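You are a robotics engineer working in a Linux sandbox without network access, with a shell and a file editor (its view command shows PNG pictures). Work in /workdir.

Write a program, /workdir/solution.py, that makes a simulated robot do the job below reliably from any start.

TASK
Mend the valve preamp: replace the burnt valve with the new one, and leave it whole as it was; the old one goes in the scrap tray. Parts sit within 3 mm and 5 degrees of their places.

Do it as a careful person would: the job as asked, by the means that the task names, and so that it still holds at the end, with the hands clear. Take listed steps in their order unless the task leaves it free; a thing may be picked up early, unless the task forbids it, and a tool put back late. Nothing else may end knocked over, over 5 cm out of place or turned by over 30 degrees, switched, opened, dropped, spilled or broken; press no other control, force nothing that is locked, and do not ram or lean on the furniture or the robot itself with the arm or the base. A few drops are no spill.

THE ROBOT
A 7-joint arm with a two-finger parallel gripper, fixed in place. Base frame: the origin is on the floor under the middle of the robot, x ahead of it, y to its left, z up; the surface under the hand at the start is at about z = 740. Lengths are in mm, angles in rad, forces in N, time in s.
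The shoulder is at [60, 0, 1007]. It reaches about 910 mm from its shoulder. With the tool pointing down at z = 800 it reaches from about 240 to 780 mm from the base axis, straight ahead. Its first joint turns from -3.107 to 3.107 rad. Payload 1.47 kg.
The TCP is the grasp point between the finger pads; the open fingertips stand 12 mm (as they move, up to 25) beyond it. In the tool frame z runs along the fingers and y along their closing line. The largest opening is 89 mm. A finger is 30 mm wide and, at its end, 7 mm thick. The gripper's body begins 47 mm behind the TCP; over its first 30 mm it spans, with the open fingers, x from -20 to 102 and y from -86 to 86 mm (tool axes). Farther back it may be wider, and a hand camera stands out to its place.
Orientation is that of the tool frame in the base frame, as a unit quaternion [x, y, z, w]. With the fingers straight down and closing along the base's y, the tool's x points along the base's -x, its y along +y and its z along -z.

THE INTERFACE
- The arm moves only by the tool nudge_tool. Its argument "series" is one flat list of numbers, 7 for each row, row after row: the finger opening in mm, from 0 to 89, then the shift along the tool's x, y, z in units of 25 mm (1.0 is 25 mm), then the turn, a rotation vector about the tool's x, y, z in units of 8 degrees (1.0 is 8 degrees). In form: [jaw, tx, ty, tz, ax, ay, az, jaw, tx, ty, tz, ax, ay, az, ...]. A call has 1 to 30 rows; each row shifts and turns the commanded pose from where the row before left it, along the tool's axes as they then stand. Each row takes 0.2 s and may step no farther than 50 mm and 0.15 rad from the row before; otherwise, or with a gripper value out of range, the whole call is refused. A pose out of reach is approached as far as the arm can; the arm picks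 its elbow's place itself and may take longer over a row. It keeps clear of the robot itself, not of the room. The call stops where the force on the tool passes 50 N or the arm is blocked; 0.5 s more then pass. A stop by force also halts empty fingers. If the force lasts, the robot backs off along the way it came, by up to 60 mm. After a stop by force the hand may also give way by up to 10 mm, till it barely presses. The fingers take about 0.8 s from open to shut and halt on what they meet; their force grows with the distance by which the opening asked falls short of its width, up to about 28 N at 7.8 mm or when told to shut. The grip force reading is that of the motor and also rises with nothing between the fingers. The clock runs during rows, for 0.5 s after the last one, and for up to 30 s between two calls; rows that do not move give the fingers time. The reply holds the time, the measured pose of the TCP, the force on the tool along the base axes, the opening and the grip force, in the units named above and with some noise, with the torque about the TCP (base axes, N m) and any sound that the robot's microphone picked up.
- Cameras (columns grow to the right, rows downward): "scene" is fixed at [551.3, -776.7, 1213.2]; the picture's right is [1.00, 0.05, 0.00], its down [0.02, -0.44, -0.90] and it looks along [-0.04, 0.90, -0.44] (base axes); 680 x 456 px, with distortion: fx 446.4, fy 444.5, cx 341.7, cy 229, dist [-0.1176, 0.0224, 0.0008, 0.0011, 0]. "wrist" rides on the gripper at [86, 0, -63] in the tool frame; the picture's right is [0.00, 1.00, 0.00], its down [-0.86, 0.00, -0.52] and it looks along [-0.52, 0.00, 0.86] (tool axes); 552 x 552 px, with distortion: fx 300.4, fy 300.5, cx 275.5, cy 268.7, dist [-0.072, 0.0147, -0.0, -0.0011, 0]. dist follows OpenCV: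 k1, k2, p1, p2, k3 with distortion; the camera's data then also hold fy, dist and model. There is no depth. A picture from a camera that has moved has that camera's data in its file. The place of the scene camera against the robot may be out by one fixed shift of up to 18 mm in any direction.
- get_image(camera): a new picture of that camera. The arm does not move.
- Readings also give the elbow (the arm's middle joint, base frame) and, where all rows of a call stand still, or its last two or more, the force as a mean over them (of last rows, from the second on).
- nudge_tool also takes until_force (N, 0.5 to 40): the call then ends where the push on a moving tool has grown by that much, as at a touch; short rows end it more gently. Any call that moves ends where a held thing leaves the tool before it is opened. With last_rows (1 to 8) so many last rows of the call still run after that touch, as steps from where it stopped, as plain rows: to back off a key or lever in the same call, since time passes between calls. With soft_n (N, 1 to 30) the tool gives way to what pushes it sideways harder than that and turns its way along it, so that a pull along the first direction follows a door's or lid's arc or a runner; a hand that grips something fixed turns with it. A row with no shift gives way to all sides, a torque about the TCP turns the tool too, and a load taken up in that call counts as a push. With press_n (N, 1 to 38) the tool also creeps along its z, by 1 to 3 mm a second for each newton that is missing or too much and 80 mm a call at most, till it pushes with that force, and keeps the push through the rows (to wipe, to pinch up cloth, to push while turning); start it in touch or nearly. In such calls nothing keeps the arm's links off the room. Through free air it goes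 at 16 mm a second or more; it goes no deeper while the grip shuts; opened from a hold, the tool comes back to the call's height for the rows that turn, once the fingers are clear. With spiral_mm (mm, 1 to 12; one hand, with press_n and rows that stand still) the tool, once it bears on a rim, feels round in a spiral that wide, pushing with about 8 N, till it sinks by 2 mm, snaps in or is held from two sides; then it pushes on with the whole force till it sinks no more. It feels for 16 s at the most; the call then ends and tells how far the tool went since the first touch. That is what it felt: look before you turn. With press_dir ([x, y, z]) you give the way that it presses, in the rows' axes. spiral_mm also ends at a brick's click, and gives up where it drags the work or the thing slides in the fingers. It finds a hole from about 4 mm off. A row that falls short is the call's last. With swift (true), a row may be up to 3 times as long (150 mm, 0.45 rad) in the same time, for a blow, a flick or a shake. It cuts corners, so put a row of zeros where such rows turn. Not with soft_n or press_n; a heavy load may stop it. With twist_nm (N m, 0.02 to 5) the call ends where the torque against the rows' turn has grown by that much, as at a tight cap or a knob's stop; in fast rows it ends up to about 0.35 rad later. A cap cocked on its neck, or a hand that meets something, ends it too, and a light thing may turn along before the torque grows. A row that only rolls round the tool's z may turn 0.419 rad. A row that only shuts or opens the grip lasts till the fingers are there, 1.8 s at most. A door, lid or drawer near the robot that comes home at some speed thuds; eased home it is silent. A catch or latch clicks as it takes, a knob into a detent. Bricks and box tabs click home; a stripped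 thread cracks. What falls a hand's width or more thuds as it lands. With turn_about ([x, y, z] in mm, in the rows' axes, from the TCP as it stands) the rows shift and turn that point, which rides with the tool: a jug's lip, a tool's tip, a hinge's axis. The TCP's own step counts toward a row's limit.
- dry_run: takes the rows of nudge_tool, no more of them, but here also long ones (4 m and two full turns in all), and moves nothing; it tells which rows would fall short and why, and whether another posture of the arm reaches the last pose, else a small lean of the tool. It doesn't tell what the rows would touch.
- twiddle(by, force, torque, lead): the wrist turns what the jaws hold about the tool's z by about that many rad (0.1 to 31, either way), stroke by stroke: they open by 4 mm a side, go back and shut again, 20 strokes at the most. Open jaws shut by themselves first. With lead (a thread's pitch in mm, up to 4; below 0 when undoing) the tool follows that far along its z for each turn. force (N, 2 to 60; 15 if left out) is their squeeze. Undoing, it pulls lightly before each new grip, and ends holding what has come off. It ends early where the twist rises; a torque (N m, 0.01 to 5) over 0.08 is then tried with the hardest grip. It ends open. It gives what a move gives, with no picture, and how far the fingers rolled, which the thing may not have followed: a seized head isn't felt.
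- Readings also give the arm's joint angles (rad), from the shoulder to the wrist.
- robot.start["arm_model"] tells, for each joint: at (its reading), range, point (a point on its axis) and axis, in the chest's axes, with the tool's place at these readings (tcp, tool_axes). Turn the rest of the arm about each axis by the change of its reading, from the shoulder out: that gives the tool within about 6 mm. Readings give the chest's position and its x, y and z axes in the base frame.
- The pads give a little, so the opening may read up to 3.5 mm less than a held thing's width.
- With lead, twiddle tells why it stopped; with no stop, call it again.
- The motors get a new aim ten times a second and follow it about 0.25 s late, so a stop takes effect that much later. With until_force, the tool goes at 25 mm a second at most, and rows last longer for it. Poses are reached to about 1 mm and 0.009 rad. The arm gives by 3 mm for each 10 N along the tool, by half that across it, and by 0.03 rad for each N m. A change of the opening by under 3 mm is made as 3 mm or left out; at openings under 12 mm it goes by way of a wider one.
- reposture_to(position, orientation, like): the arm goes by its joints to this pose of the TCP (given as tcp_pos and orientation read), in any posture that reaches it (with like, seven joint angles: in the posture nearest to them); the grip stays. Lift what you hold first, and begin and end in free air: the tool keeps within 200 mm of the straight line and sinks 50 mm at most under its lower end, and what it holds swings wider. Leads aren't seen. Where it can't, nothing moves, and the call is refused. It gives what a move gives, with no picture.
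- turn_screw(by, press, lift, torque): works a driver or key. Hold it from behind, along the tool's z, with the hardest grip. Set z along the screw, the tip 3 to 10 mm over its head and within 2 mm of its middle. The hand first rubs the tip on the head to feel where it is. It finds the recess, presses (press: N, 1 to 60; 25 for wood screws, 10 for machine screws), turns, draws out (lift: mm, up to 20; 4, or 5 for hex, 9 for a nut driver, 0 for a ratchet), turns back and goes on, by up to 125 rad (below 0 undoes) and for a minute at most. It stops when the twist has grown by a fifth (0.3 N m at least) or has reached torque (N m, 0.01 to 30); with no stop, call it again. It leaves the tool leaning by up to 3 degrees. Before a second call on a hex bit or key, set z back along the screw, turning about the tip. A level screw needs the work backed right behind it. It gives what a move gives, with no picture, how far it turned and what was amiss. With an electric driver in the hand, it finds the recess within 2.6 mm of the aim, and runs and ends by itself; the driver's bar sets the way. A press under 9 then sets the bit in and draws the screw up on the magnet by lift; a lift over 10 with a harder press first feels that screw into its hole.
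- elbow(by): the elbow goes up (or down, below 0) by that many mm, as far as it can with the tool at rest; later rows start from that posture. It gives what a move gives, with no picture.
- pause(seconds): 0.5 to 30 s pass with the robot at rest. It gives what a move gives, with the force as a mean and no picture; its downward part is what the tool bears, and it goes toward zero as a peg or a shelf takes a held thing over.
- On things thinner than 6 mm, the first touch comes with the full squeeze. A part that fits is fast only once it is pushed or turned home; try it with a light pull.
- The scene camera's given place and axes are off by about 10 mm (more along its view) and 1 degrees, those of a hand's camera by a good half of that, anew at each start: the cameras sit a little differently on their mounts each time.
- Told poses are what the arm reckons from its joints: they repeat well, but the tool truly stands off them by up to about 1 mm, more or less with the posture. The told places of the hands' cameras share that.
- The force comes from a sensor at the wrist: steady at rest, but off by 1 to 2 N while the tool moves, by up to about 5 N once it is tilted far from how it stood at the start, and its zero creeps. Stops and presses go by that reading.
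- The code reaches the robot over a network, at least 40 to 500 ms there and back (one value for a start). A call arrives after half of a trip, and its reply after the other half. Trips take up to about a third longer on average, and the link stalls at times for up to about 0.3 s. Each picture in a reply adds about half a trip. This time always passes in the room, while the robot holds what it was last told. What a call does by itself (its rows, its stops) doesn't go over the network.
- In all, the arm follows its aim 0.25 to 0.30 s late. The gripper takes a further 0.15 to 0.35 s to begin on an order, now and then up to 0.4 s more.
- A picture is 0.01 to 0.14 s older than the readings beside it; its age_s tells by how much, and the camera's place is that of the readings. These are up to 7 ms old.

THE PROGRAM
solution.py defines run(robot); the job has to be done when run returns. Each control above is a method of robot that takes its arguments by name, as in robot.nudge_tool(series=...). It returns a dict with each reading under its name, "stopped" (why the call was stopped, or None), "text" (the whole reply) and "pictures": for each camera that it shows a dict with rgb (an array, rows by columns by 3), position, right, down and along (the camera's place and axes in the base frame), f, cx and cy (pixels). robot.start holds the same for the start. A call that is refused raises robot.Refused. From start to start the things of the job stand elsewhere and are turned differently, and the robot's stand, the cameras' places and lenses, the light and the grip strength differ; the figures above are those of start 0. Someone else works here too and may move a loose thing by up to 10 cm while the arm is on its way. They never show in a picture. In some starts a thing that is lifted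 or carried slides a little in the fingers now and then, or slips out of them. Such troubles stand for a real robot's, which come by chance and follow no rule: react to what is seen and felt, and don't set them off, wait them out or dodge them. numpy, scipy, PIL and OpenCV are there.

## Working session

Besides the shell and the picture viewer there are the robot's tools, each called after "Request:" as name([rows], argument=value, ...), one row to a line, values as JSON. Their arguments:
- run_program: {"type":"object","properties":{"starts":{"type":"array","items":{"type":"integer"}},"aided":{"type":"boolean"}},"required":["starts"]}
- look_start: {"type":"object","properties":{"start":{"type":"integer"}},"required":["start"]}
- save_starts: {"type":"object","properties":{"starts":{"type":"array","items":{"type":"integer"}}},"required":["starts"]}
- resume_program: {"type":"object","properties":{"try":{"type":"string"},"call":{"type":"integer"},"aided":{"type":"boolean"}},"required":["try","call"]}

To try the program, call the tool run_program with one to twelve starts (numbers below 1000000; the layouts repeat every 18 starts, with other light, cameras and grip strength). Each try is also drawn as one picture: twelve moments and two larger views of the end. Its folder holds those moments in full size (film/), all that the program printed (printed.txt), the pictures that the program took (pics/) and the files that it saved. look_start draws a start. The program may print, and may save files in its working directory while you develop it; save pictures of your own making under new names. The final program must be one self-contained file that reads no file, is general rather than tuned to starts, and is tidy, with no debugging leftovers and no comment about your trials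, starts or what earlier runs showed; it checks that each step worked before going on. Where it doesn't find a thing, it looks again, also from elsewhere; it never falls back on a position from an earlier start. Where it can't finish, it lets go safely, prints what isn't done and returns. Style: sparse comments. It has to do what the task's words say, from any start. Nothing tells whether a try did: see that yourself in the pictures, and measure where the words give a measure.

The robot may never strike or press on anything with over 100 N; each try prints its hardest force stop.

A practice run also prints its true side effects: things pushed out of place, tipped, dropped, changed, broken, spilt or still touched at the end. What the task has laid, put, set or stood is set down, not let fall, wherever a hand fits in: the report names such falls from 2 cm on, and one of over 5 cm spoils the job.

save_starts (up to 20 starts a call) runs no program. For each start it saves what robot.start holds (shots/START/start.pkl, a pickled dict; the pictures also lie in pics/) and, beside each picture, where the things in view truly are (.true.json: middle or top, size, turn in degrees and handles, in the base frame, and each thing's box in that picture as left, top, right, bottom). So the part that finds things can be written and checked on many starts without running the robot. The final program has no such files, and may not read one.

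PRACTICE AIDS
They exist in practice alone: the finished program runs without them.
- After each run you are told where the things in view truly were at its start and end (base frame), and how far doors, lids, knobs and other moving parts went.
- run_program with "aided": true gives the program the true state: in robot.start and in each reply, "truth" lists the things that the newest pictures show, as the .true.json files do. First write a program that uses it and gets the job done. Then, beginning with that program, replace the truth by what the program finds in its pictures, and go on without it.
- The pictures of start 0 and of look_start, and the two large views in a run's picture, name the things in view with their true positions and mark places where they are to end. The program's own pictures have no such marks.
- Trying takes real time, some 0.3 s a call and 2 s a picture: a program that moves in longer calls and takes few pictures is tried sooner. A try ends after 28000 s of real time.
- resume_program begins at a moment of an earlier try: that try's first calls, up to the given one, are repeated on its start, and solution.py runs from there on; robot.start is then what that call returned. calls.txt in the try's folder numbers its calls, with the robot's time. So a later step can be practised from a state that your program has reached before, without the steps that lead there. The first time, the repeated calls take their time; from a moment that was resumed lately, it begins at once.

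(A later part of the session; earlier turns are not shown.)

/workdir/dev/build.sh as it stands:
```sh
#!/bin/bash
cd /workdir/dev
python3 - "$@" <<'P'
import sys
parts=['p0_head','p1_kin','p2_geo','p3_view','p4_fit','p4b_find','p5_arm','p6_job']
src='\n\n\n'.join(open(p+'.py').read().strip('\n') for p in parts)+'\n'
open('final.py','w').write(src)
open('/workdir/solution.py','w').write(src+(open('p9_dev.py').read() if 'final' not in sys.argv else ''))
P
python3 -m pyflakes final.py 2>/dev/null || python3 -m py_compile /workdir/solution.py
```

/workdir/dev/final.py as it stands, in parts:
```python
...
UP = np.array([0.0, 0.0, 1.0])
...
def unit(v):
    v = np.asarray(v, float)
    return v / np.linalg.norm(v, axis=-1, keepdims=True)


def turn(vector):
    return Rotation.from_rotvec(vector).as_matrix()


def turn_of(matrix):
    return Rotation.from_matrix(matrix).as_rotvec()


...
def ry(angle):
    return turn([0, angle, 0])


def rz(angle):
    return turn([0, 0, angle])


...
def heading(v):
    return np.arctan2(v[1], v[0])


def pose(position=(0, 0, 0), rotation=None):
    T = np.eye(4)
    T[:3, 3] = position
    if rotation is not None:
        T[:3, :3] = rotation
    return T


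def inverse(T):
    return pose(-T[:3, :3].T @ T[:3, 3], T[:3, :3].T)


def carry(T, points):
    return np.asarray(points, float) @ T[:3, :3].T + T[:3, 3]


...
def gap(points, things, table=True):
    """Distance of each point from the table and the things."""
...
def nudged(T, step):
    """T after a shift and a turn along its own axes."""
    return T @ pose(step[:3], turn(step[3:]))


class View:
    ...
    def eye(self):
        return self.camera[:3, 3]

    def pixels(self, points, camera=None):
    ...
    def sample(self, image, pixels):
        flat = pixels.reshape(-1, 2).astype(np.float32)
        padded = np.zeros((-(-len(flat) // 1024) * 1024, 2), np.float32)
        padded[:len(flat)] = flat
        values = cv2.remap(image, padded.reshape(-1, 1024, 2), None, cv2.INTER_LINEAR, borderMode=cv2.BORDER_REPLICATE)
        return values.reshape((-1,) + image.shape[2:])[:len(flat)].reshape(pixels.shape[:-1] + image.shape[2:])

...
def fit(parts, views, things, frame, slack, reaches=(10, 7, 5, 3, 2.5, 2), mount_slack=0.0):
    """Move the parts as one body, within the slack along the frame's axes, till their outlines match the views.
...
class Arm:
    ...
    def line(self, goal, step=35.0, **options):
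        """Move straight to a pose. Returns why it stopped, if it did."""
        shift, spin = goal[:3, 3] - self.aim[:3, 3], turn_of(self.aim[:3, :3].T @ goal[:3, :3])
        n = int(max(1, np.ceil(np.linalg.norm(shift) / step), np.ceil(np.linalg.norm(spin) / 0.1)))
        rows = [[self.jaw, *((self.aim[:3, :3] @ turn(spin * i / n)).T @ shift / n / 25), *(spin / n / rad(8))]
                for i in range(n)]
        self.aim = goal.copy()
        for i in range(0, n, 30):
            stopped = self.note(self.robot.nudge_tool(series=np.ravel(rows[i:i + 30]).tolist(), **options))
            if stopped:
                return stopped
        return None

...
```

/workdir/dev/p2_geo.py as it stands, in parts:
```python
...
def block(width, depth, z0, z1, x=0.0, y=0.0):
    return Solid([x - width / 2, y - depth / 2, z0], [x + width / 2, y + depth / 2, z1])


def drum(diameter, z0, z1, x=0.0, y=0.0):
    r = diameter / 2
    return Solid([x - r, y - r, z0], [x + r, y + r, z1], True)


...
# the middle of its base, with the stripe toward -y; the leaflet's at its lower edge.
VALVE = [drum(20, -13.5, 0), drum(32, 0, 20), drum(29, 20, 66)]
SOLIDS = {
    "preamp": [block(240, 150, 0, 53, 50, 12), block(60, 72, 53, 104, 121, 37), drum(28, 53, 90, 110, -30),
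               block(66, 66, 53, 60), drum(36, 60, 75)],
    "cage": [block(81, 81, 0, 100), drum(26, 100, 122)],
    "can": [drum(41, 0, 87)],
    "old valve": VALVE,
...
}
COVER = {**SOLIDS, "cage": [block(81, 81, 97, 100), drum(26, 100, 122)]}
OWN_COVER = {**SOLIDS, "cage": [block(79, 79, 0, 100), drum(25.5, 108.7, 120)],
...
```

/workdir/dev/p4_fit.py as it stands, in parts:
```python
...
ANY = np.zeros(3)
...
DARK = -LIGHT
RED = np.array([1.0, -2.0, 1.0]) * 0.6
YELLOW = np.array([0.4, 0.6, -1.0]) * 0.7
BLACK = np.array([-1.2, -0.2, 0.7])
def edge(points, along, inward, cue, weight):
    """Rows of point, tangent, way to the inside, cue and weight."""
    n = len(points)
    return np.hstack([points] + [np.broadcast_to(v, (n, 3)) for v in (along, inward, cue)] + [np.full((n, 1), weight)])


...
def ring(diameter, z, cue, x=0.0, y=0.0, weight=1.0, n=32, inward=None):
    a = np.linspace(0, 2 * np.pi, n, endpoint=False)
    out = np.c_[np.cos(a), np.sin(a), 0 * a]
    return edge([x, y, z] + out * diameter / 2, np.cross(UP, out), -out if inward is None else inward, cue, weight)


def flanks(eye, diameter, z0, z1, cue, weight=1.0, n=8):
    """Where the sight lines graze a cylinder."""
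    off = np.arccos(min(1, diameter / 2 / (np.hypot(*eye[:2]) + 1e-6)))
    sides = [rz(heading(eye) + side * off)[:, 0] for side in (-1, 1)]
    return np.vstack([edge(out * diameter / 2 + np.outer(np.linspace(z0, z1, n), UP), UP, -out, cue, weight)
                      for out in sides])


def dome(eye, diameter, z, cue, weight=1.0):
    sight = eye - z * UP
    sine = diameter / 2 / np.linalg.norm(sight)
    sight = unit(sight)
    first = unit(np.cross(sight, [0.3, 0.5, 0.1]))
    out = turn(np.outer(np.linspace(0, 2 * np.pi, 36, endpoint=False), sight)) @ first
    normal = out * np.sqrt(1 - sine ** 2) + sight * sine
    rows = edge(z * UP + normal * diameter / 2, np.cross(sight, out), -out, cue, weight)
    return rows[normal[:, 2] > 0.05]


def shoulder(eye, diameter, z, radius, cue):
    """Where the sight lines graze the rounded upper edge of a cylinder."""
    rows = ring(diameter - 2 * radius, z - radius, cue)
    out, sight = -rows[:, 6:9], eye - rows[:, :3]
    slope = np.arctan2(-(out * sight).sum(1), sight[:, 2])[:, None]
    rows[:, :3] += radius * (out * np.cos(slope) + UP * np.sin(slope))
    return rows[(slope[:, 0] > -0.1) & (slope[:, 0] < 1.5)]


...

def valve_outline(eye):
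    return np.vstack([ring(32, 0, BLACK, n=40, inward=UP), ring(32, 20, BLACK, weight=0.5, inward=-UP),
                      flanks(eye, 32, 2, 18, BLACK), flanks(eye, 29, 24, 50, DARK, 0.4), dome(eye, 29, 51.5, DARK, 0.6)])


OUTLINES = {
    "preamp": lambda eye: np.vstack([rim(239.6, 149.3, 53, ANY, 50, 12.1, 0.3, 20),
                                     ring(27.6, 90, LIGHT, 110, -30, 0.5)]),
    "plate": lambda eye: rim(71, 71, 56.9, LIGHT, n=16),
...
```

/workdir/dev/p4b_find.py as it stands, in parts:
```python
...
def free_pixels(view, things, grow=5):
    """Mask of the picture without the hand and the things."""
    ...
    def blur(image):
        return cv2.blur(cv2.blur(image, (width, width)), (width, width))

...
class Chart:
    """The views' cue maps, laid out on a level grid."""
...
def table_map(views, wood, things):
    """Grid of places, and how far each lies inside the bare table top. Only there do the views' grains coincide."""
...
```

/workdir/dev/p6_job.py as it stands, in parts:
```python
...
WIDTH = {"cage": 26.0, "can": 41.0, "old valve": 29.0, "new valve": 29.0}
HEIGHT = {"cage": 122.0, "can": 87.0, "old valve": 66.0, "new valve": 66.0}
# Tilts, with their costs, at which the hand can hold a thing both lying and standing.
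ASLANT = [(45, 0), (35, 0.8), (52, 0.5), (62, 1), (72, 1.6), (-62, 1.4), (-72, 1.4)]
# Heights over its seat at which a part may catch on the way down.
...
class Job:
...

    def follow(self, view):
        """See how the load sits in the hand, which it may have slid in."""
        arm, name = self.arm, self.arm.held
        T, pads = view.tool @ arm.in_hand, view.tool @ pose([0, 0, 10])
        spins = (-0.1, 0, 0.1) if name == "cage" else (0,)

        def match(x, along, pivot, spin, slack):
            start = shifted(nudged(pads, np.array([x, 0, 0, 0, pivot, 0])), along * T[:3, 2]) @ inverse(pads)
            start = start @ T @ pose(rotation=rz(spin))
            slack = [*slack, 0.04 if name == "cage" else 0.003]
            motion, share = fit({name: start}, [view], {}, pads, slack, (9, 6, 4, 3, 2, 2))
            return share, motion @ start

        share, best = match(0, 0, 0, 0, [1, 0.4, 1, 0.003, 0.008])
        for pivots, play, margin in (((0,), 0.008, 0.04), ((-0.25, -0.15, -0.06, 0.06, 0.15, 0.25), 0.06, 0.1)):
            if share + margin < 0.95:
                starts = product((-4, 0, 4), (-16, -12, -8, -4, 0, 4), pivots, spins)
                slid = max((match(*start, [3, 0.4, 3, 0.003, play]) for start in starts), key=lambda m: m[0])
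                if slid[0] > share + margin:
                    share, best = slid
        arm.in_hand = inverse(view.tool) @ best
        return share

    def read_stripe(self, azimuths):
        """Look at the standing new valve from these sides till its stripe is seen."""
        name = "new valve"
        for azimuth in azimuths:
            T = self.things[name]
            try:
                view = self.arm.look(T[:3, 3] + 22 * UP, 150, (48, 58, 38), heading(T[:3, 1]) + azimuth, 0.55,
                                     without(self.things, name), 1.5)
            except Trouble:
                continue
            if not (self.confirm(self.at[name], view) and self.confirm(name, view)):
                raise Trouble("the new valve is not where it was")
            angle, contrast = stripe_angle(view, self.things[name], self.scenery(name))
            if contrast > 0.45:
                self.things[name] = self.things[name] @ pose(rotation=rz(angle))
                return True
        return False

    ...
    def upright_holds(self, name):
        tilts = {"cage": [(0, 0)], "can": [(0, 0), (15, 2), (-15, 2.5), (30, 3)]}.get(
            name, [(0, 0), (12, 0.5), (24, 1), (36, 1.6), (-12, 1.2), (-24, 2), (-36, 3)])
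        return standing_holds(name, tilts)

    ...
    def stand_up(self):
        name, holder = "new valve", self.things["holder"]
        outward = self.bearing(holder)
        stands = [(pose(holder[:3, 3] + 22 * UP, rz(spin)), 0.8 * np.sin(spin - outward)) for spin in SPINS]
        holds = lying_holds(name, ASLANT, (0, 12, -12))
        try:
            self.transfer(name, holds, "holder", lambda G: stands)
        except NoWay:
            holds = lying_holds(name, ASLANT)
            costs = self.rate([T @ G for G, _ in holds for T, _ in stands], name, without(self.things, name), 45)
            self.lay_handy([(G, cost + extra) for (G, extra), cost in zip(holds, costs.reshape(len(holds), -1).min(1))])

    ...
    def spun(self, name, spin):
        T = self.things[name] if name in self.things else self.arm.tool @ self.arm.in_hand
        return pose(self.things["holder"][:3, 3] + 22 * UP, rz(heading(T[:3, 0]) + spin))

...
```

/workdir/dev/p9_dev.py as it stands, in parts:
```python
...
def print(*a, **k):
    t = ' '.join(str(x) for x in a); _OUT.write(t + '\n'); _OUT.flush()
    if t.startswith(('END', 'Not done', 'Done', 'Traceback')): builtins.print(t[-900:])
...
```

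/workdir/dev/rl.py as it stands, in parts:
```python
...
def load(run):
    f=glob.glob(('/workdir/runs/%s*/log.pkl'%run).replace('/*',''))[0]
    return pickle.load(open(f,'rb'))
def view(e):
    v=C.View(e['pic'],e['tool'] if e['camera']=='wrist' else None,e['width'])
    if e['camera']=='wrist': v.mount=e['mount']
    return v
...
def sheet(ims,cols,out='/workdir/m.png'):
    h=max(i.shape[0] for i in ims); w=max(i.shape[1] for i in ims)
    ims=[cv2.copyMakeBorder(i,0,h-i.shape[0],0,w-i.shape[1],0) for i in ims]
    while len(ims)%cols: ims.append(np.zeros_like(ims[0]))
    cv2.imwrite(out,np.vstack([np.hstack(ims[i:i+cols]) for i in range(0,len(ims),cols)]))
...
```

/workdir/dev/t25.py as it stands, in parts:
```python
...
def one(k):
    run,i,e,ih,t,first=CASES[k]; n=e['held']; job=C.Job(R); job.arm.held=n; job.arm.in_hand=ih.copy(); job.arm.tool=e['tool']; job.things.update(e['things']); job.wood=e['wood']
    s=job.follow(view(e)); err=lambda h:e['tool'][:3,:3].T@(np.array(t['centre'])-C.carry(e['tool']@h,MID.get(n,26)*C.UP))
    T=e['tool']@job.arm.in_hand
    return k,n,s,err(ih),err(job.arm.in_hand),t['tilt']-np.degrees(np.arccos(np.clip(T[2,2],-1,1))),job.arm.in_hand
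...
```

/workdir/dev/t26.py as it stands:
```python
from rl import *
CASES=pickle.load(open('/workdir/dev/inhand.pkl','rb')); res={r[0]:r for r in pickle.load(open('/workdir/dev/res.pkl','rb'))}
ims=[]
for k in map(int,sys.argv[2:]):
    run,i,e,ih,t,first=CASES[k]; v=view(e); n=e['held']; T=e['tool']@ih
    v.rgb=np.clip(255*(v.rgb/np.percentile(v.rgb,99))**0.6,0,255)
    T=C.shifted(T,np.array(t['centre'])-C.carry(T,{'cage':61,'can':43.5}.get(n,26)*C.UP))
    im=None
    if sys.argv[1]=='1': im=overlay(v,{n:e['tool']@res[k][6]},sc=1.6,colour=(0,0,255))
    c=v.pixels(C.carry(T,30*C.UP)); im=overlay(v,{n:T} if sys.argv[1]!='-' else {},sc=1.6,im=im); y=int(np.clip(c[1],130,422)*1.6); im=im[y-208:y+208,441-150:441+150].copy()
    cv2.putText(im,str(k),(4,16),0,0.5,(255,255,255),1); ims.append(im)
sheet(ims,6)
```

View /workdir/m.png

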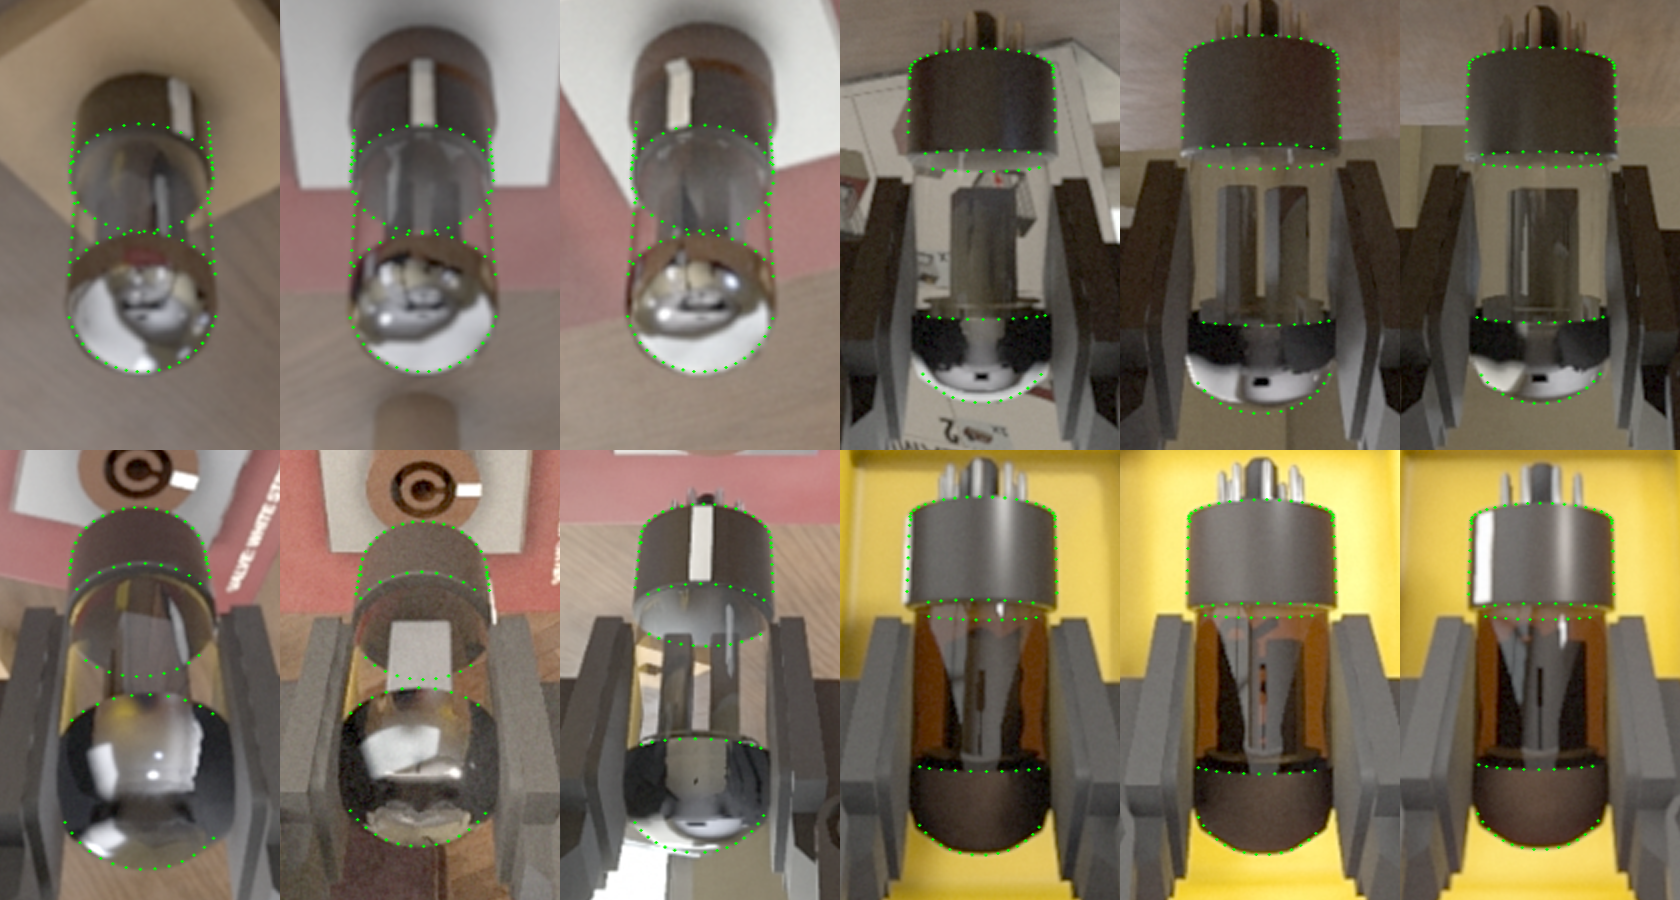

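```bash
cd /workdir; rm m.png; python3 - <<'E'
p='dev/p4_fit.py'; s=open(p).read()
a=s.index('def dome'); b=s.index('def shoulder')
s=s[:a]+'''def dome(eye, diameter, top, cue):
    """Where the sight lines graze the round end of a cylinder."""
    middle = (top - diameter / 2) * UP
    sight, sine = unit(eye - middle), diameter / 2 / np.linalg.norm(eye - middle)
    out = turn(np.outer(np.linspace(-1.3, 1.3, 20), sight)) @ unit(UP - sight * sight[2] + 1e-9)
    return edge(middle + (out * np.sqrt(1 - sine ** 2) + sight * sine) * diameter / 2, np.cross(sight, out), -out, cue, 1)


'''+s[b:]
a=s.index('def valve_outline'); b=s.index('OUTLINES = {')
s=s[:a]+'''def valve_outline(eye):
    cap = ring(29, 51.2, ANY, weight=0.7)
    return np.vstack([ring(32, 0, BLACK, n=40, inward=UP), ring(32, 20.3, ANY, weight=0.6), flanks(eye, 32, 2, 19, BLACK),
                      flanks(eye, 29, 26, 50, DARK, 0.4), cap[cap[:, 6:9] @ unit(eye * [1, 1, 0]) < -0.3],
                      dome(eye, 29.2, 68.4, ANY)])


'''+s[b:]
s=s.replace('RED = np.array([1.0, -2.0, 1.0]) * 0.6\n','')
open(p,'w').write(s)
p='dev/p2_geo.py'; s=open(p).read()
s=s.replace('drum(29, 20, 66)]','drum(29, 20, 68)]')
s=s.replace('''COVER = {**SOLIDS, "cage": [block(81, 81, 97, 100), drum(26, 100, 122)]}''','''FITTINGS = SOLIDS["preamp"][1:3]
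# What hides other things (tops that bear them are left out), and what hides a thing's own edges.
COVER = {**SOLIDS, "cage": [block(81, 81, 97, 100), drum(26, 100, 122)], "holder": [block(70, 70, 0, 19)],
         "preamp": [block(240, 150, 0, 50, 50, 12), *FITTINGS, drum(32, 60, 71)], "tray": SOLIDS["tray"][1:]}''')
open(p,'w').write(s)
p='dev/p6_job.py'; s=open(p).read()
s=s.replace('"old valve": 66.0, "new valve": 66.0}','"old valve": 68.0, "new valve": 68.0}')
s=s.replace('''(62, 1), (72, 1.6), (-62, 1.4), (-72, 1.4)]''','''(62, 1), (72, 1.6)]''')
s=s.replace('''(36, 1.6), (-12, 1.2), (-24, 2), (-36, 3)]''','''(36, 1.6), (46, 2.2), (-12, 2.5)]''')
s=s.replace('22 * UP, rz(spin)','23 * UP, rz(spin)').replace('[:3, 3] + 22 * UP, rz(heading(T[:3, 0]) + spin)','[:3, 3] + 23 * UP, rz(heading(T[:3, 0]) + spin)')
open(p,'w').write(s)
E
dev/build.sh; sed -i 's/MID.get(n,26)/MID.get(n,26.5)/' dev/t25.py; export OMP_NUM_THREADS=1 OPENBLAS_NUM_THREADS=1; python3 dev/t25.py valve
```

```text
25 017_start3 9 new valve g110 0.56 [ 2.9 -0.3  0. ] -> [ 2.6 -0.2  0.3] dtilt 0
42 017_start5 9 new valve g90 0.63 [5.9 0.6 4.2] -> [2.9 1.  1.7] dtilt 1
67 018_start10 25 new valve g-0 0.76 [ 1.5  0.4 -1. ] -> [ 9.5  0.4 -0.6] dtilt -13
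69 018_start10 27 new valve g-0 0.70 [ 1.3 -0.1 -0.2] -> [ 9. -0.  0.] dtilt -12
79 018_start13 15 new valve g90 0.44 [1.7 2.7 0.1] -> [-4.5  2.7 -0.5] dtilt 0
104 018_start17 16 old valve g45 0.85 [ 1.9  0.3 -1.7] -> [ 2.8  0.7 -1.1] dtilt 0
119 018_start9 15 old valve g45 0.84 [1.4 0.1 0.3] -> [ 2.7  0.3 -0.1] dtilt 0
127 019_start20 14 new valve g45 0.60 [ 3.   0.6 -0.7] -> [ 3.2  0.7 -1.1] dtilt 1
128 019_start20 15 new valve g45 0.63 [ 3.3  0.6 -0.3] -> [ 3.6  0.8 -0.7] dtilt 1
129 019_start20 16 new valve g45 0.62 [ 2.8  0.3 -1.9] -> [ 4.2  0.4 -2.1] dtilt 1
130 019_start20 17 new valve g45 0.65 [ 3.3  0.2 -0.3] -> [ 3.9  0.3 -0.6] dtilt 1
139 019_start23 11 new valve g90 0.50 [ 1.7 -0.2  1. ] -> [ 9.4 -0.2  2.7] dtilt -12
182 019_start33 28 new valve g-24 0.73 [-0.1  0.6 -0.9] -> [ 2.7  0.2 -2.5] dtilt -0
184 019_start33 30 new valve g-24 0.77 [-0.7  1.1 -1. ] -> [ 4.7  0.9 -6.8] dtilt 0
185 019_start33 31 new valve g-24 0.78 [-0.8  1.  -2. ] -> [5.2 0.8 4.6] dtilt -14
186 019_start33 32 new valve g-24 0.76 [-1.   0.8 -1.1] -> [-0.7  1.   2.6] dtilt -4
valve 101 median [ 1.3  0.2 -0.3] mad [0.98 0.61 1.  ] share [0.53 0.76]
90s
```

```bash
cd /workdir; python3 dev/t26.py 1 67 69 79 139 127 42; grep -E 'calibrate|search\((tray|holder)' runs/019_start20/log.txt runs/019_start24/log.txt runs/019_start33/log.txt| cut -c1-220; sed -n '/== stand_up/,/== park/p' runs/019_start20/log.txt | grep -v 'picture #' | tail -22 | sed 's/heard None | stopped in//; s/; the commanded pose now.*//; s/nudge_tool//' | cut -c1-170
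```

```text
runs/019_start20/log.txt:   calibrate() share 0.83 mount [ 0.2 -0.5 -8.9] [-0.5 -0.1  0. ] preamp [449.7 128.6 740. ] yaw -121.8 tilt 0.0 | truth [450.0, 127.0, 855.0] yaw -122.0 tilt 0 [0.8s]
runs/019_start20/log.txt:   search(tray,tray) 1.00 0.96 [ 521.  -191.2] 115 | 0.86 0.16 [ 515.9 -192.9] 160 | truth [517.0, -192.0, 752.0] yaw -65.0 tilt 0 [1.2s]
runs/019_start20/log.txt:   search(holder,holder) 1.00 1.00 [589.8 272.6] 0 | 0.73 0.50 [590.  318.5] -0 | truth [590.0, 270.0, 751.0] yaw -90.0 tilt 0 [1.4s]
runs/019_start24/log.txt:   calibrate() share 0.86 mount [ 3.3 -0.7 -9.6] [0.3 0.2 0.1] preamp [617.  111.3 740. ] yaw -109.2 tilt 0.0 | truth [617.0, 112.0, 855.0] yaw -109.0 tilt 0 [0.8s]
runs/019_start24/log.txt:   search(tray,tray) 0.98 0.70 [ 830.4 -160. ] 121 | 0.86 0.20 [ 831.7 -160.9] 76 | truth [833.0, -161.0, 752.0] yaw -59.0 tilt 0 [1.3s]
runs/019_start24/log.txt:   search(tray,tray) 0.98 0.70 [ 830.4 -159.9] 121 | 0.86 0.20 [ 831.7 -160.9] 76 | truth [833.0, -161.0, 744.0] yaw -59.0 tilt None [1.3s]
runs/019_start24/log.txt:   search(tray,tray) 0.99 0.79 [ 830.5 -159.8] 121 | 0.86 0.19 [ 832.9 -157.6] 75 | truth [833.0, -161.0, 752.0] yaw -59.0 tilt 0 [1.4s]
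runs/019_start24/log.txt:   search(holder,holder) 1.00 1.00 [789.6 319.7] 0 | 0.73 0.44 [743.8 319.6] 0 | truth [790.0, 320.0, 751.0] yaw -90.0 tilt 0 [1.6s]
runs/019_start33/log.txt:   calibrate() share 0.85 mount [ 7.1  7.  -5.3] [ 0.3  0.2 -0. ] preamp [151.4 604.8 740. ] yaw -42.4 tilt 0.0 | truth [151.0, 604.0, 855.0] yaw -42.0 tilt 0 [0.8s]
runs/019_start33/log.txt:   search(tray,tray) 0.99 0.99 [379.9 404.9] 151 | 0.85 0.26 [382.4 398.7] 19 | truth [383.0, 405.0, 752.0] yaw -29.0 tilt 0 [1.3s]
runs/019_start33/log.txt:   search(holder,holder) 1.00 1.00 [261.2 796.2] 21 | 0.73 0.48 [277.4 753.4] 20 | truth [261.0, 796.0, 751.0] yaw -69.0 tilt 0 [1.4s]
   plan(new valve,holder) tilt 45 spin 0 target [589.8 272.6 762. ] yaw -60.0 tilt 0.0 [0.7s]
== pick(new valve) t=78 call 42
   confirm(new valve) True share 0.51 moved [ 0.2  0.2 -0. ] 0.3 [0.0s]
   plan(new valve,holder) tilt 45 spin 0 target [589.8 272.6 762. ] yaw -60.0 tilt 0.0 [0.1s]
   follow() share 0.51 (first 0.45) moved [3.6 0.2 1.2] rot [ 0. -0. -0.] middle [591.2 269.5 831.3] | truth [590.0, 270.0, 829.0] yaw -70.0 tilt 1 [1.6s]
   confirm(holder) True share 0.98 moved [ 0.3 -0.1  0.3] 0.0 [0.0s]
== lower() t=98 call 54
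      [58]  [596.3 262.2 823. ] F [-0.1 -1.5  0.2] w 28.4  row 6: touch
   follow() share 0.64 (first 0.64) moved [-0.   0.3  0. ] rot [ 0. -0. -0.] middle [590.5 272.7 804.8] | truth [589.0, 273.0, 802.0] yaw -70.0 tilt 1 [1.7s]
      [64]  [597.2 261.5 822.9] F [ 0.1 -1.4  0.5] w 28.4  row 5: touch
      [71]  [596.7 263.1 822.9] F [ 0.  -1.6  0.1] w 28.4  row 5: touch
      [78]  [595.6 263.8 823. ] F [-0.1 -1.4  0. ] w 28.4  row 5: touch
   follow() share 0.62 (first 0.62) moved [-0.2  0.3  0.8] rot [ 0. -0. -0.] middle [590.  274.5 805.2] | truth [589.0, 274.0, 803.0] yaw -70.0 tilt 1 [1.6s]
      [86]  [593.9 262.2 823.1] F [ 0.4 -1.1  0.3] w 28.4  row 5: touch
      [93]  [594.8 261.4 822.6] F [ 0.4 -1.3  0. ] w 28.4  row 5: touch
      [100]  [595.8 261.  823.2] F [-0.1 -1.5  0.1] w 28.4  row 5: touch
   follow() share 0.78 (first 0.64) moved [-3.4  0.2 -1.5] rot [ 0. -0. -0.] middle [588.8 274.9 804.1] | truth [589.0, 272.0, 802.0] yaw -70.0 tilt 1 [1.7s]
      [104]  [599.9 258.3 822.6] F [ 0.2 -1.5  0. ] w 28.4  row 5: touch
      [108]  [599.7 259.4 822.8] F [ 0.5 -1.6  0.5] w 28.4  row 5: touch
      [115]  [597.4 260.2 812.8] F [-0.2 -1.5  0.5] w 28.4  row 11: touch
   release(holder) new valve [590.3 274.1 764. ] yaw -59.9 tilt 0.1 [0.0s]
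== park(cage) t=169 call 117
```

View /workdir/m.png

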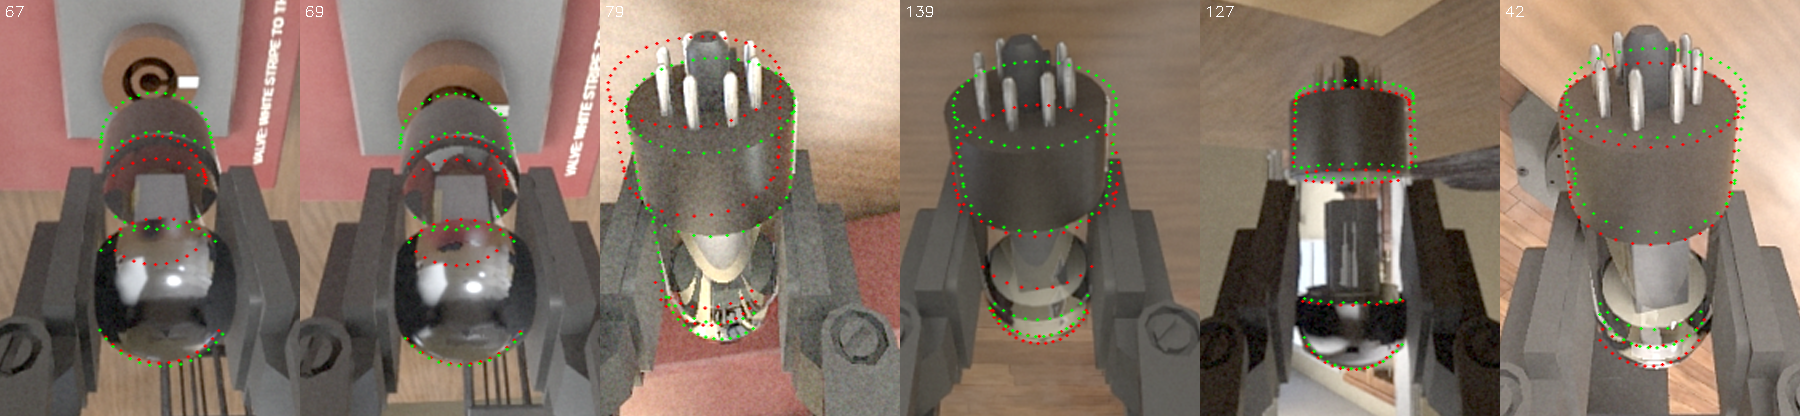

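```bash
cd /workdir; rm m.png; cat > dev/t29.py <<'E'
from rl import *
from itertools import product
import multiprocessing as mp, time
CASES=pickle.load(open('/workdir/dev/inhand.pkl','rb')); MID={'cage':61,'can':43.5}
def one(k):
    run,i,e,ih,t,first=CASES[k]; name=e['held']; v=view(e); T,pads=v.tool@ih,v.tool@C.pose([0,0,10])
    def match(x,z,pivot,spin,slack):
        start=C.nudged(pads,np.array([x,0,z,0,pivot,0]))@C.inverse(pads)@T@C.pose(rotation=C.rz(spin))
        m,s=C.fit({name:start},[v],{},pads,[*slack,0.04 if name=='cage' else 0.003],(9,6,4,3,2,2)); return s,m@start
    spins=(-.1,0,.1) if name=='cage' else (0,)
    out=[match(0,0,0,0,[1,.4,1,.003,.008])]
    sl=[(x,z) for x in range(-12,13,4) for z in range(-4,21,4) if abs(x)<=z+8 and np.hypot(x,z)<21]
    out+=[match(x,z,0,s,[2,.4,2,.003,.02]) for x,z in sl for s in spins]
    n1=len(out)
    out+=[match(x,z,p,0,[3,.4,3,.003,.06]) for x,z in sl if z<13 and abs(x)<9 for p in(-.4,-.25,-.12,.12,.25,.4)]
    def d(o):
        M=C.inverse(pads)@o[1]@C.inverse(T)@pads
        return [o[0],*(v.tool[:3,:3].T@(np.array(t['centre'])-C.carry(o[1],MID.get(name,26)*C.UP))),t['tilt']-np.degrees(np.arccos(np.clip(o[1][2,2],-1,1))),M[0,3],M[2,3],C.turn_of(M[:3,:3])[1]]
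    return k,n1,np.array([d(o) for o in out])
if __name__=='__main__':
    with mp.Pool(2) as p: res=p.map(one,range(len(CASES)))
    pickle.dump(res,open('/workdir/dev/res2.pkl','wb'))
E
cat > dev/t30.py <<'E'
from rl import *
CASES=pickle.load(open('/workdir/dev/inhand.pkl','rb')); res=pickle.load(open('/workdir/dev/res2.pkl','rb'))
def err(r): return np.maximum(np.abs(r[:,[1,3]]).max(1),np.abs(r[:,4])*0.6)
for a,b,c,d in [(.04,0,0,.1),(.05,.005,.005,.1),(.05,.008,.01,.15),(.08,.005,.01,.2),(.03,.01,.01,.12),(.02,.015,.015,.1)]:
    bad=[]; E=[]
    for k,n1,r in res:
        g=np.degrees(np.arctan2(-CASES[k][3][0,2],-CASES[k][3][2,2]))
        if g<-15: continue
        i=np.arange(len(r)); sc=r[:,0]-a*(i>0)-b*np.hypot(r[:,5],r[:,6])-c*(np.maximum(0,np.abs(r[:,5])-r[:,6]))-d*(i>=n1); j=sc.argmax(); E.append(err(r)[j])
        if E[-1]>3: bad.append('%d%s%.0f:%.0f'%(k,CASES[k][2]['held'][:3],g,E[-1]))
    print(a,b,c,d,'mean %.2f'%np.mean(E),bad)
for k,n1,r in res:
    e=err(r)
    if e[0]>3: j=np.where(e<2.5,r[:,0],0).argmax(); w=np.where(e>3,r[:,0],0).argmax(); print(k,CASES[k][2]['held'],'first %.2f err %.1f | good %.2f'%(r[0,0],e[0],r[j,0]*(e[j]<2.5)),r[j,5:].round(2),'| wrong %.2f'%r[w,0],r[w,5:].round(2))
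E
export OMP_NUM_THREADS=1 OPENBLAS_NUM_THREADS=1; time python3 dev/t29.py; python3 dev/t30.py
```

```text
0.04 0 0 0.1 mean 1.73 ['27cag0:3', '66old45:16', '79new90:11', '81new90:7', '127new45:11', '128new45:3', '129new45:11', '130new45:4', '138cag-0:4', '139new90:12', '159new110:4', '163old45:5', '165new-0:17', '174old45:7']
0.05 0.005 0.005 0.1 mean 1.43 ['27cag0:3', '79new90:11', '81new90:4', '128new45:3', '129new45:3', '130new45:4', '138cag-0:3', '139new90:12', '163old45:5', '174old45:7']
0.05 0.008 0.01 0.15 mean 1.40 ['27cag0:3', '35new45:4', '79new90:11', '81new90:4', '128new45:3', '129new45:3', '130new45:4', '138cag-0:3', '163old45:5', '174old45:7']
0.08 0.005 0.01 0.2 mean 1.39 ['27cag0:3', '35new45:4', '79new90:11', '81new90:4', '128new45:3', '129new45:3', '130new45:4', '138cag-0:3', '163old45:5', '174old45:7']
0.03 0.01 0.01 0.12 mean 1.39 ['27cag0:3', '79new90:11', '81new90:4', '128new45:3', '129new45:4', '130new45:4', '138cag-0:4', '163old45:5', '174old45:7']
0.02 0.015 0.015 0.1 mean 1.40 ['27cag0:3', '79new90:11', '81new90:4', '128new45:3', '129new45:4', '130new45:4', '138cag-0:4', '163old45:5', '174old45:7']
27 cage first 0.51 err 8.3 | good 0.75 [-1.63  6.79  0.02] | wrong 0.81 [0.1  5.17 0.01]
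30 new valve first 0.51 err 3.2 | good 0.80 [-3.14  3.26 -0.01] | wrong 0.65 [-8.18  8.7   0.09]
35 new valve first 0.69 err 3.6 | good 0.89 [-2.14  4.97  0.07] | wrong 0.75 [-2.05  6.98  0.01]
42 new valve first 0.22 err 5.2 | good 0.61 [ 3.21  1.76 -0.06] | wrong 0.60 [2.16 5.88 0.06]
43 new valve first 0.45 err 3.9 | good 0.88 [2.22 3.2  0.  ] | wrong 0.67 [-2.5  10.75  0.12]
128 new valve first 0.63 err 3.2 | good 0.51 [ 1.39 -2.83  0.  ] | wrong 0.65 [-5.25  8.73  0.08]
129 new valve first 0.56 err 3.3 | good 0.45 [ 4.41 -4.02 -0.  ] | wrong 0.65 [-2.76  6.17 -0.11]
130 new valve first 0.65 err 3.6 | good 0.48 [ 4.67 -1.32  0.  ] | wrong 0.66 [ 0.63 -3.34  0.22]
138 cage first 0.82 err 3.4 | good 0.80 [ 0.5  -0.32 -0.01] | wrong 0.87 [-1.23  0.7   0.  ]
147 can first 0.08 err 14.6 | good 0.60 [-0.54 14.67 -0.  ] | wrong 0.59 [ 2.2  13.59  0.06]
148 can first 0.14 err 15.0 | good 0.65 [-0.86 14.73  0.  ] | wrong 0.61 [ 1.35 13.65  0.04]
149 can first 0.14 err 15.1 | good 0.68 [-0.79 14.72  0.  ] | wrong 0.59 [ 2.91 12.62  0.05]
160 new valve first 0.51 err 7.8 | good 0.85 [-5.26  7.93  0.01] | wrong 0.68 [ 0.36  8.05 -0.27]
163 old valve first 0.30 err 5.8 | good 0.49 [ 1.83  6.24 -0.07] | wrong 0.64 [-3.21 13.76  0.1 ]
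real	4m43.436s
user	9m15.043s
sys	0m0.253s
```

```bash
cd /workdir; python3 - <<'E'
p='dev/p6_job.py'; s=open(p).read()
a=s.index('    def follow(self, view):'); b=s.index('    def read_stripe')
s=s[:a]+'''    def follow(self, view):
        """See how the load sits in the hand. It may have slid outward or, more seldom, tipped between the pads."""
        arm, name = self.arm, self.arm.held
        pads = view.tool @ pose([0, 0, 10])
        was = inverse(pads) @ view.tool @ arm.in_hand

        def match(x, z, tip, spin, play):
            start = pads @ pose([x, 0, z], ry(tip)) @ was @ pose(rotation=rz(spin))
            slack = [play, 0.6, play, 0.003, 0.008 * play ** 2, 0.04 if name == "cage" else 0.003]
            motion, share = fit({name: start}, [view], {}, pads, slack, (9, 6, 4, 3, 2, 2))
            x, _, z = (inverse(pads) @ motion @ start @ inverse(was))[:3, 3]
            doubt = 0.008 * (np.hypot(x, z) + max(0, abs(x) - z)) + 0.06 * (play - 1)
            return share - doubt, share, motion @ start

        slides = [(x, z) for x in range(-12, 13, 4) for z in range(-4, 21, 4) if abs(x) <= z + 8 and np.hypot(x, z) < 21]
        spins = (0, 0.1, -0.1, 0.22, -0.22) if name == "cage" else (0,)
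        best = match(0, 0, 0, 0, 1)
        for enough, starts in ((0.82, [(x, z, 0, spin, 1.7) for x, z in slides for spin in spins if abs(x) < 5 or not spin]),
                               (0.55, [(x, z, tip, 0, 3) for x, z in slides[::2] for tip in np.linspace(-0.6, 0.6, 10)])):
            if best[0] < enough:
                best = max([best] + [match(*start) for start in starts], key=lambda m: m[0])
        arm.in_hand = inverse(view.tool) @ best[2]
        return best[1]

'''+s[b:]
open(p,'w').write(s)
E
dev/build.sh; sed -i 's/MID.get(n,26.5)/MID.get(n,26)/' dev/t25.py; export OMP_NUM_THREADS=1 OPENBLAS_NUM_THREADS=1; python3 dev/t25.py
cat > dev/t20.py <<'E'
from rl import *
ims=[]
for run in sys.argv[1:]:
    L=load(run); n=next((i for i,e in enumerate(L) if 'inspect_lying' in e['stack']),len(L)-2); e=L[n]
    V=[view(x) for x in L[1:n]]
    for v in V: v.mount=e['mount']
    th=L[n+1]['things']
    pts,ins=C.table_map(V,e['wood'],th); pts=np.dstack([cv2.resize(pts[...,i],None,fx=3,fy=3) for i in range(3)])
    im=np.zeros(pts.shape,np.uint8); best=np.full(pts.shape[:2],1e9)
    for v in V:
        if v.eye[2]<1150: continue
        uv=v.pixels(pts); m=(v.sample(C.free_pixels(v,{}),uv)>0.99)&((uv>2)&(uv<v.size-3)).all(2); d=np.linalg.norm(pts-v.eye,axis=2); m&=d<best
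        im[m]=v.sample(v.smooth,uv)[m][:,::-1]; best[m]=d[m]
    ins=cv2.resize(ins,None,fx=3,fy=3); im=cv2.convertScaleAbs(im,alpha=1.4)
    im[(ins>2)&(ins<6)]=(0,255,0); r=np.linalg.norm(pts[...,:2]-[60,0],axis=2); im[np.abs(r-700)<1.4]=(255,0,0); im[np.abs(C.gap(pts+8*C.UP,th,False))<1.4]=(255,0,255)
    ims.append(im[::-1][:600,130:])
sheet(ims,3)
E
python3 dev/t20.py 019_start{23,33,30,29,19,20}/
```

```text
27 017_start3 14 cage g0 0.78 [ 0.3 -0.6  8.8] -> [-0.2 -1.   3.7] dtilt -0
42 017_start5 9 new valve g90 0.58 [5.4 0.6 4.2] -> [2.9 0.8 0.1] dtilt -2
68 018_start10 26 new valve g-0 0.72 [ 1.1  0.2 -0.2] -> [ 3.7 -0.3 -4.3] dtilt 1
69 018_start10 27 new valve g-0 0.71 [ 1.3 -0.1 -0.7] -> [ 4.3 -0.4 -4.2] dtilt 3
79 018_start13 15 new valve g90 0.57 [1.2 2.7 0.1] -> [ 9.7  2.5 -8.4] dtilt -0
127 019_start20 14 new valve g45 0.88 [ 2.6  0.6 -1.1] -> [ 3.   1.6 -1.6] dtilt 1
128 019_start20 15 new valve g45 0.88 [ 2.9  0.6 -0.7] -> [ 3.2  1.4 -1.1] dtilt 1
129 019_start20 16 new valve g45 0.86 [ 2.5  0.3 -2.2] -> [ 3.6  1.3 -2.3] dtilt 1
130 019_start20 17 new valve g45 0.87 [ 3.   0.2 -0.7] -> [ 3.6  1.1 -1.1] dtilt 1
138 019_start20 33 cage g-0 0.93 [ 2.5 -0.1  0. ] -> [ 3.1  0.2 -0. ] dtilt -0
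159 019_start29 11 new valve g110 0.72 [ 1.1 -0.3  0.2] -> [ 3.2  0.3 -2.8] dtilt 4
186 019_start33 32 new valve g-24 0.68 [-0.8  0.8 -1.5] -> [ 3.5  0.4 -5.7] dtilt -0
187 019_start33 33 new valve g-24 0.68 [-0.   0.7 -2. ] -> [ 4.1  0.4 -6.4] dtilt -0
valve 101 median [ 1.   0.2 -0.6] mad [1.   0.63 1.11] share [0.59 0.79]
can 38 median [ 0.2 -0.   0.4] mad [0.73 0.67 0.47] share [0.65 0.87]
cage 50 median [-0.   0.2  0.7] mad [0.73 0.46 0.88] share [0.7  0.82]
84s
```

View /workdir/m.png

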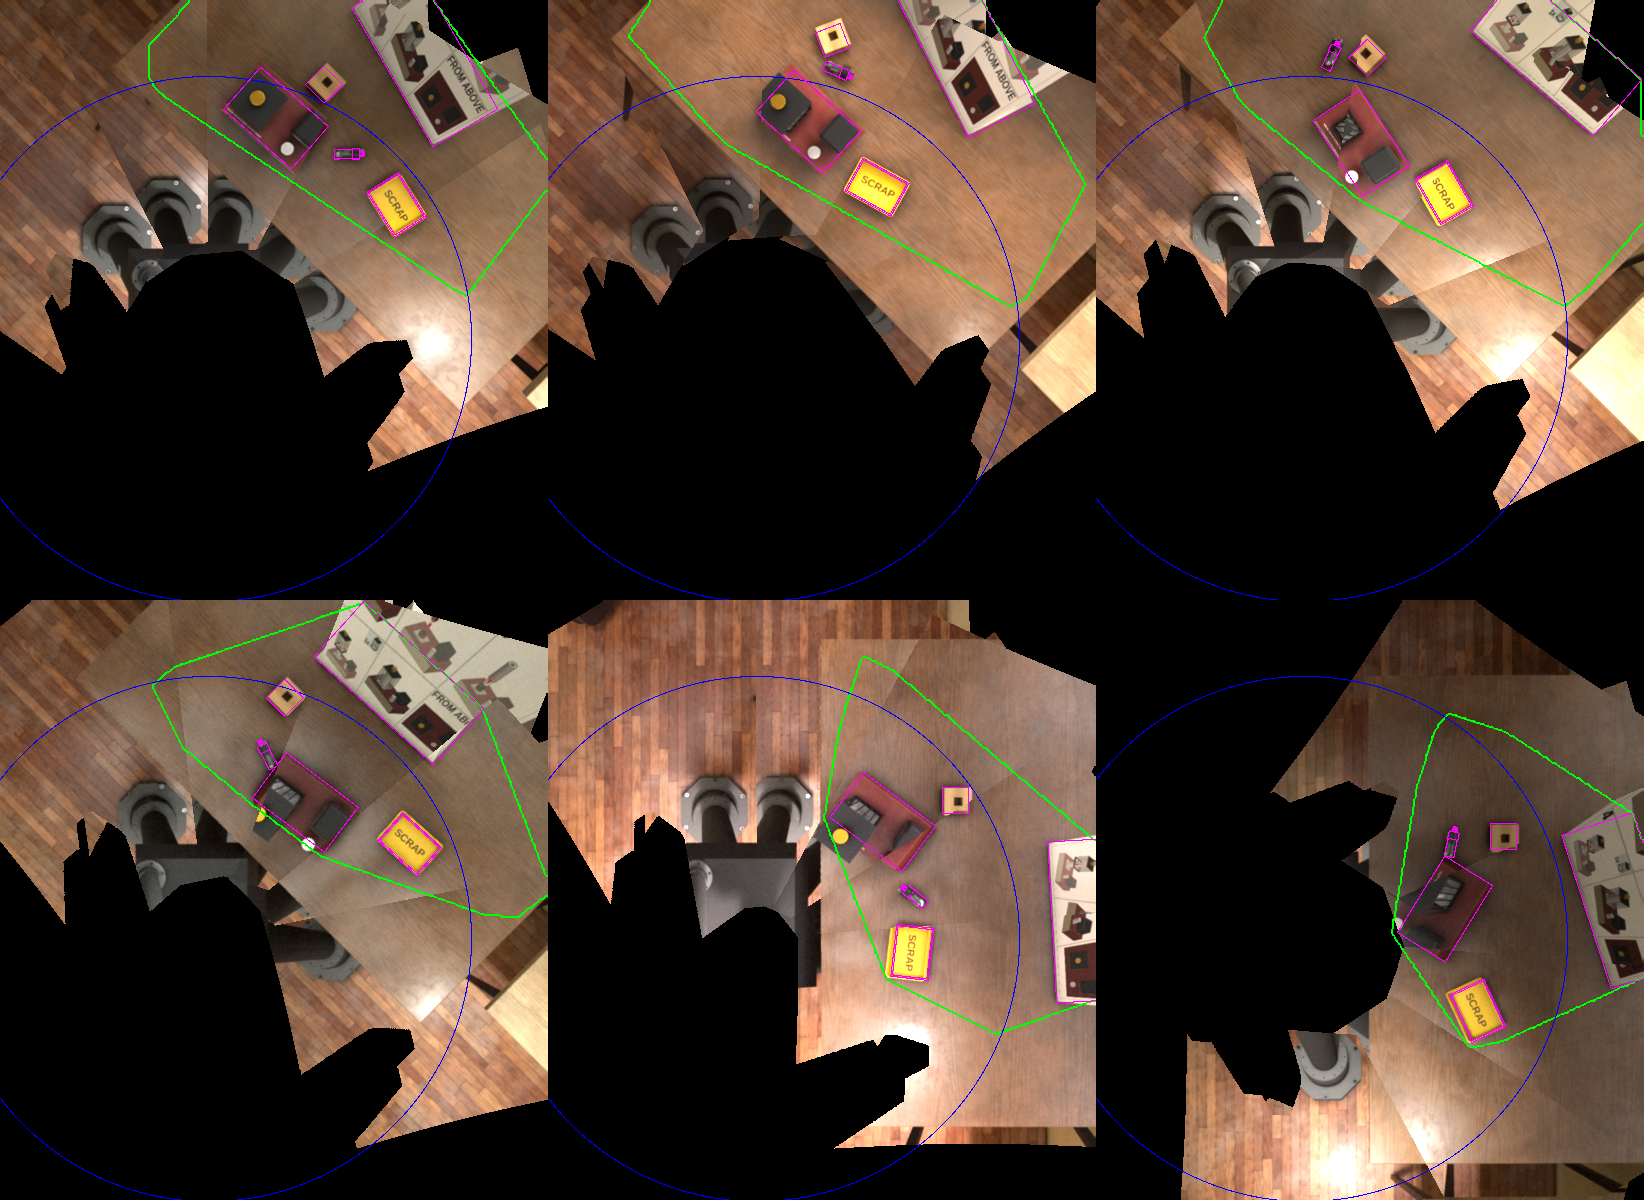

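```bash
cd /workdir; rm m.png; cat > dev/t31.py <<'E'
from rl import *
from itertools import combinations
from scipy import ndimage
def corr(views,wood,things,s0=0.75,s1=3,win=15,far=1500):
    chart=C.Chart(views,wood,things,np.array([60.,0]),900,4); points=np.dstack([chart.grid,np.full(chart.grid.shape[:2],740.)]); grains=[]
    for v,(_,free) in zip(views,chart.maps):
        uv=v.pixels(points); seen=(v.sample(free,uv)>0.99)&((uv>2)&(uv<v.size-3)).all(2)
        seen=(seen&(((points-v.eye)**2).sum(2)<far*(v.eye[2]-740))).astype(np.float32)
        light=np.log(v.sample(cv2.GaussianBlur(v.rgb,(0,0),1.2),uv).mean(2)+6)*seen
        fine,coarse=(cv2.GaussianBlur(light,(0,0),s)/(cv2.GaussianBlur(seen,(0,0),s)+1e-4) for s in (s0,s1))
        grains.append((np.clip(fine-coarse,-.05,.05),seen))
    total,count,dif=0,1e-6,0
    for (a,sa),(b,sb) in combinations(grains,2):
        both=sa*sb; ab,aa,bb,share=(cv2.blur(i*both,(win,win)) for i in (a*b,a*a,b*b,1)); w=both*(share>.5)
        total,count=total+w*ab/np.sqrt(np.abs(aa*bb)+1e-12),count+w; dif=dif+w*np.sqrt(np.abs(aa+bb-2*ab)/(share+1e-6))
    return total/count,dif/count,count>.5
if __name__=='__main__':
  ims=[]
  for run in sys.argv[1:]:
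    L=load(run); n=next((i for i,e in enumerate(L) if 'inspect_lying' in e['stack']),len(L)-2); e=L[n]; V=[view(x) for x in L[1:n]]
    for v in V: v.mount=e['mount']
    c,d,ok=corr(V,e['wood'],L[n+1]['things'],far=2000)
    for m in (c,1-d/0.03):
        im=cv2.applyColorMap((np.clip(m,0,1)*255).astype(np.uint8),cv2.COLORMAP_JET)*ok[...,None]; ims.append(im[::-1][:400,80:])
  sheet(ims,4)
E
python3 dev/t31.py 019_start{23,33,30,29,19,20}/
```

```text
(no output)
```

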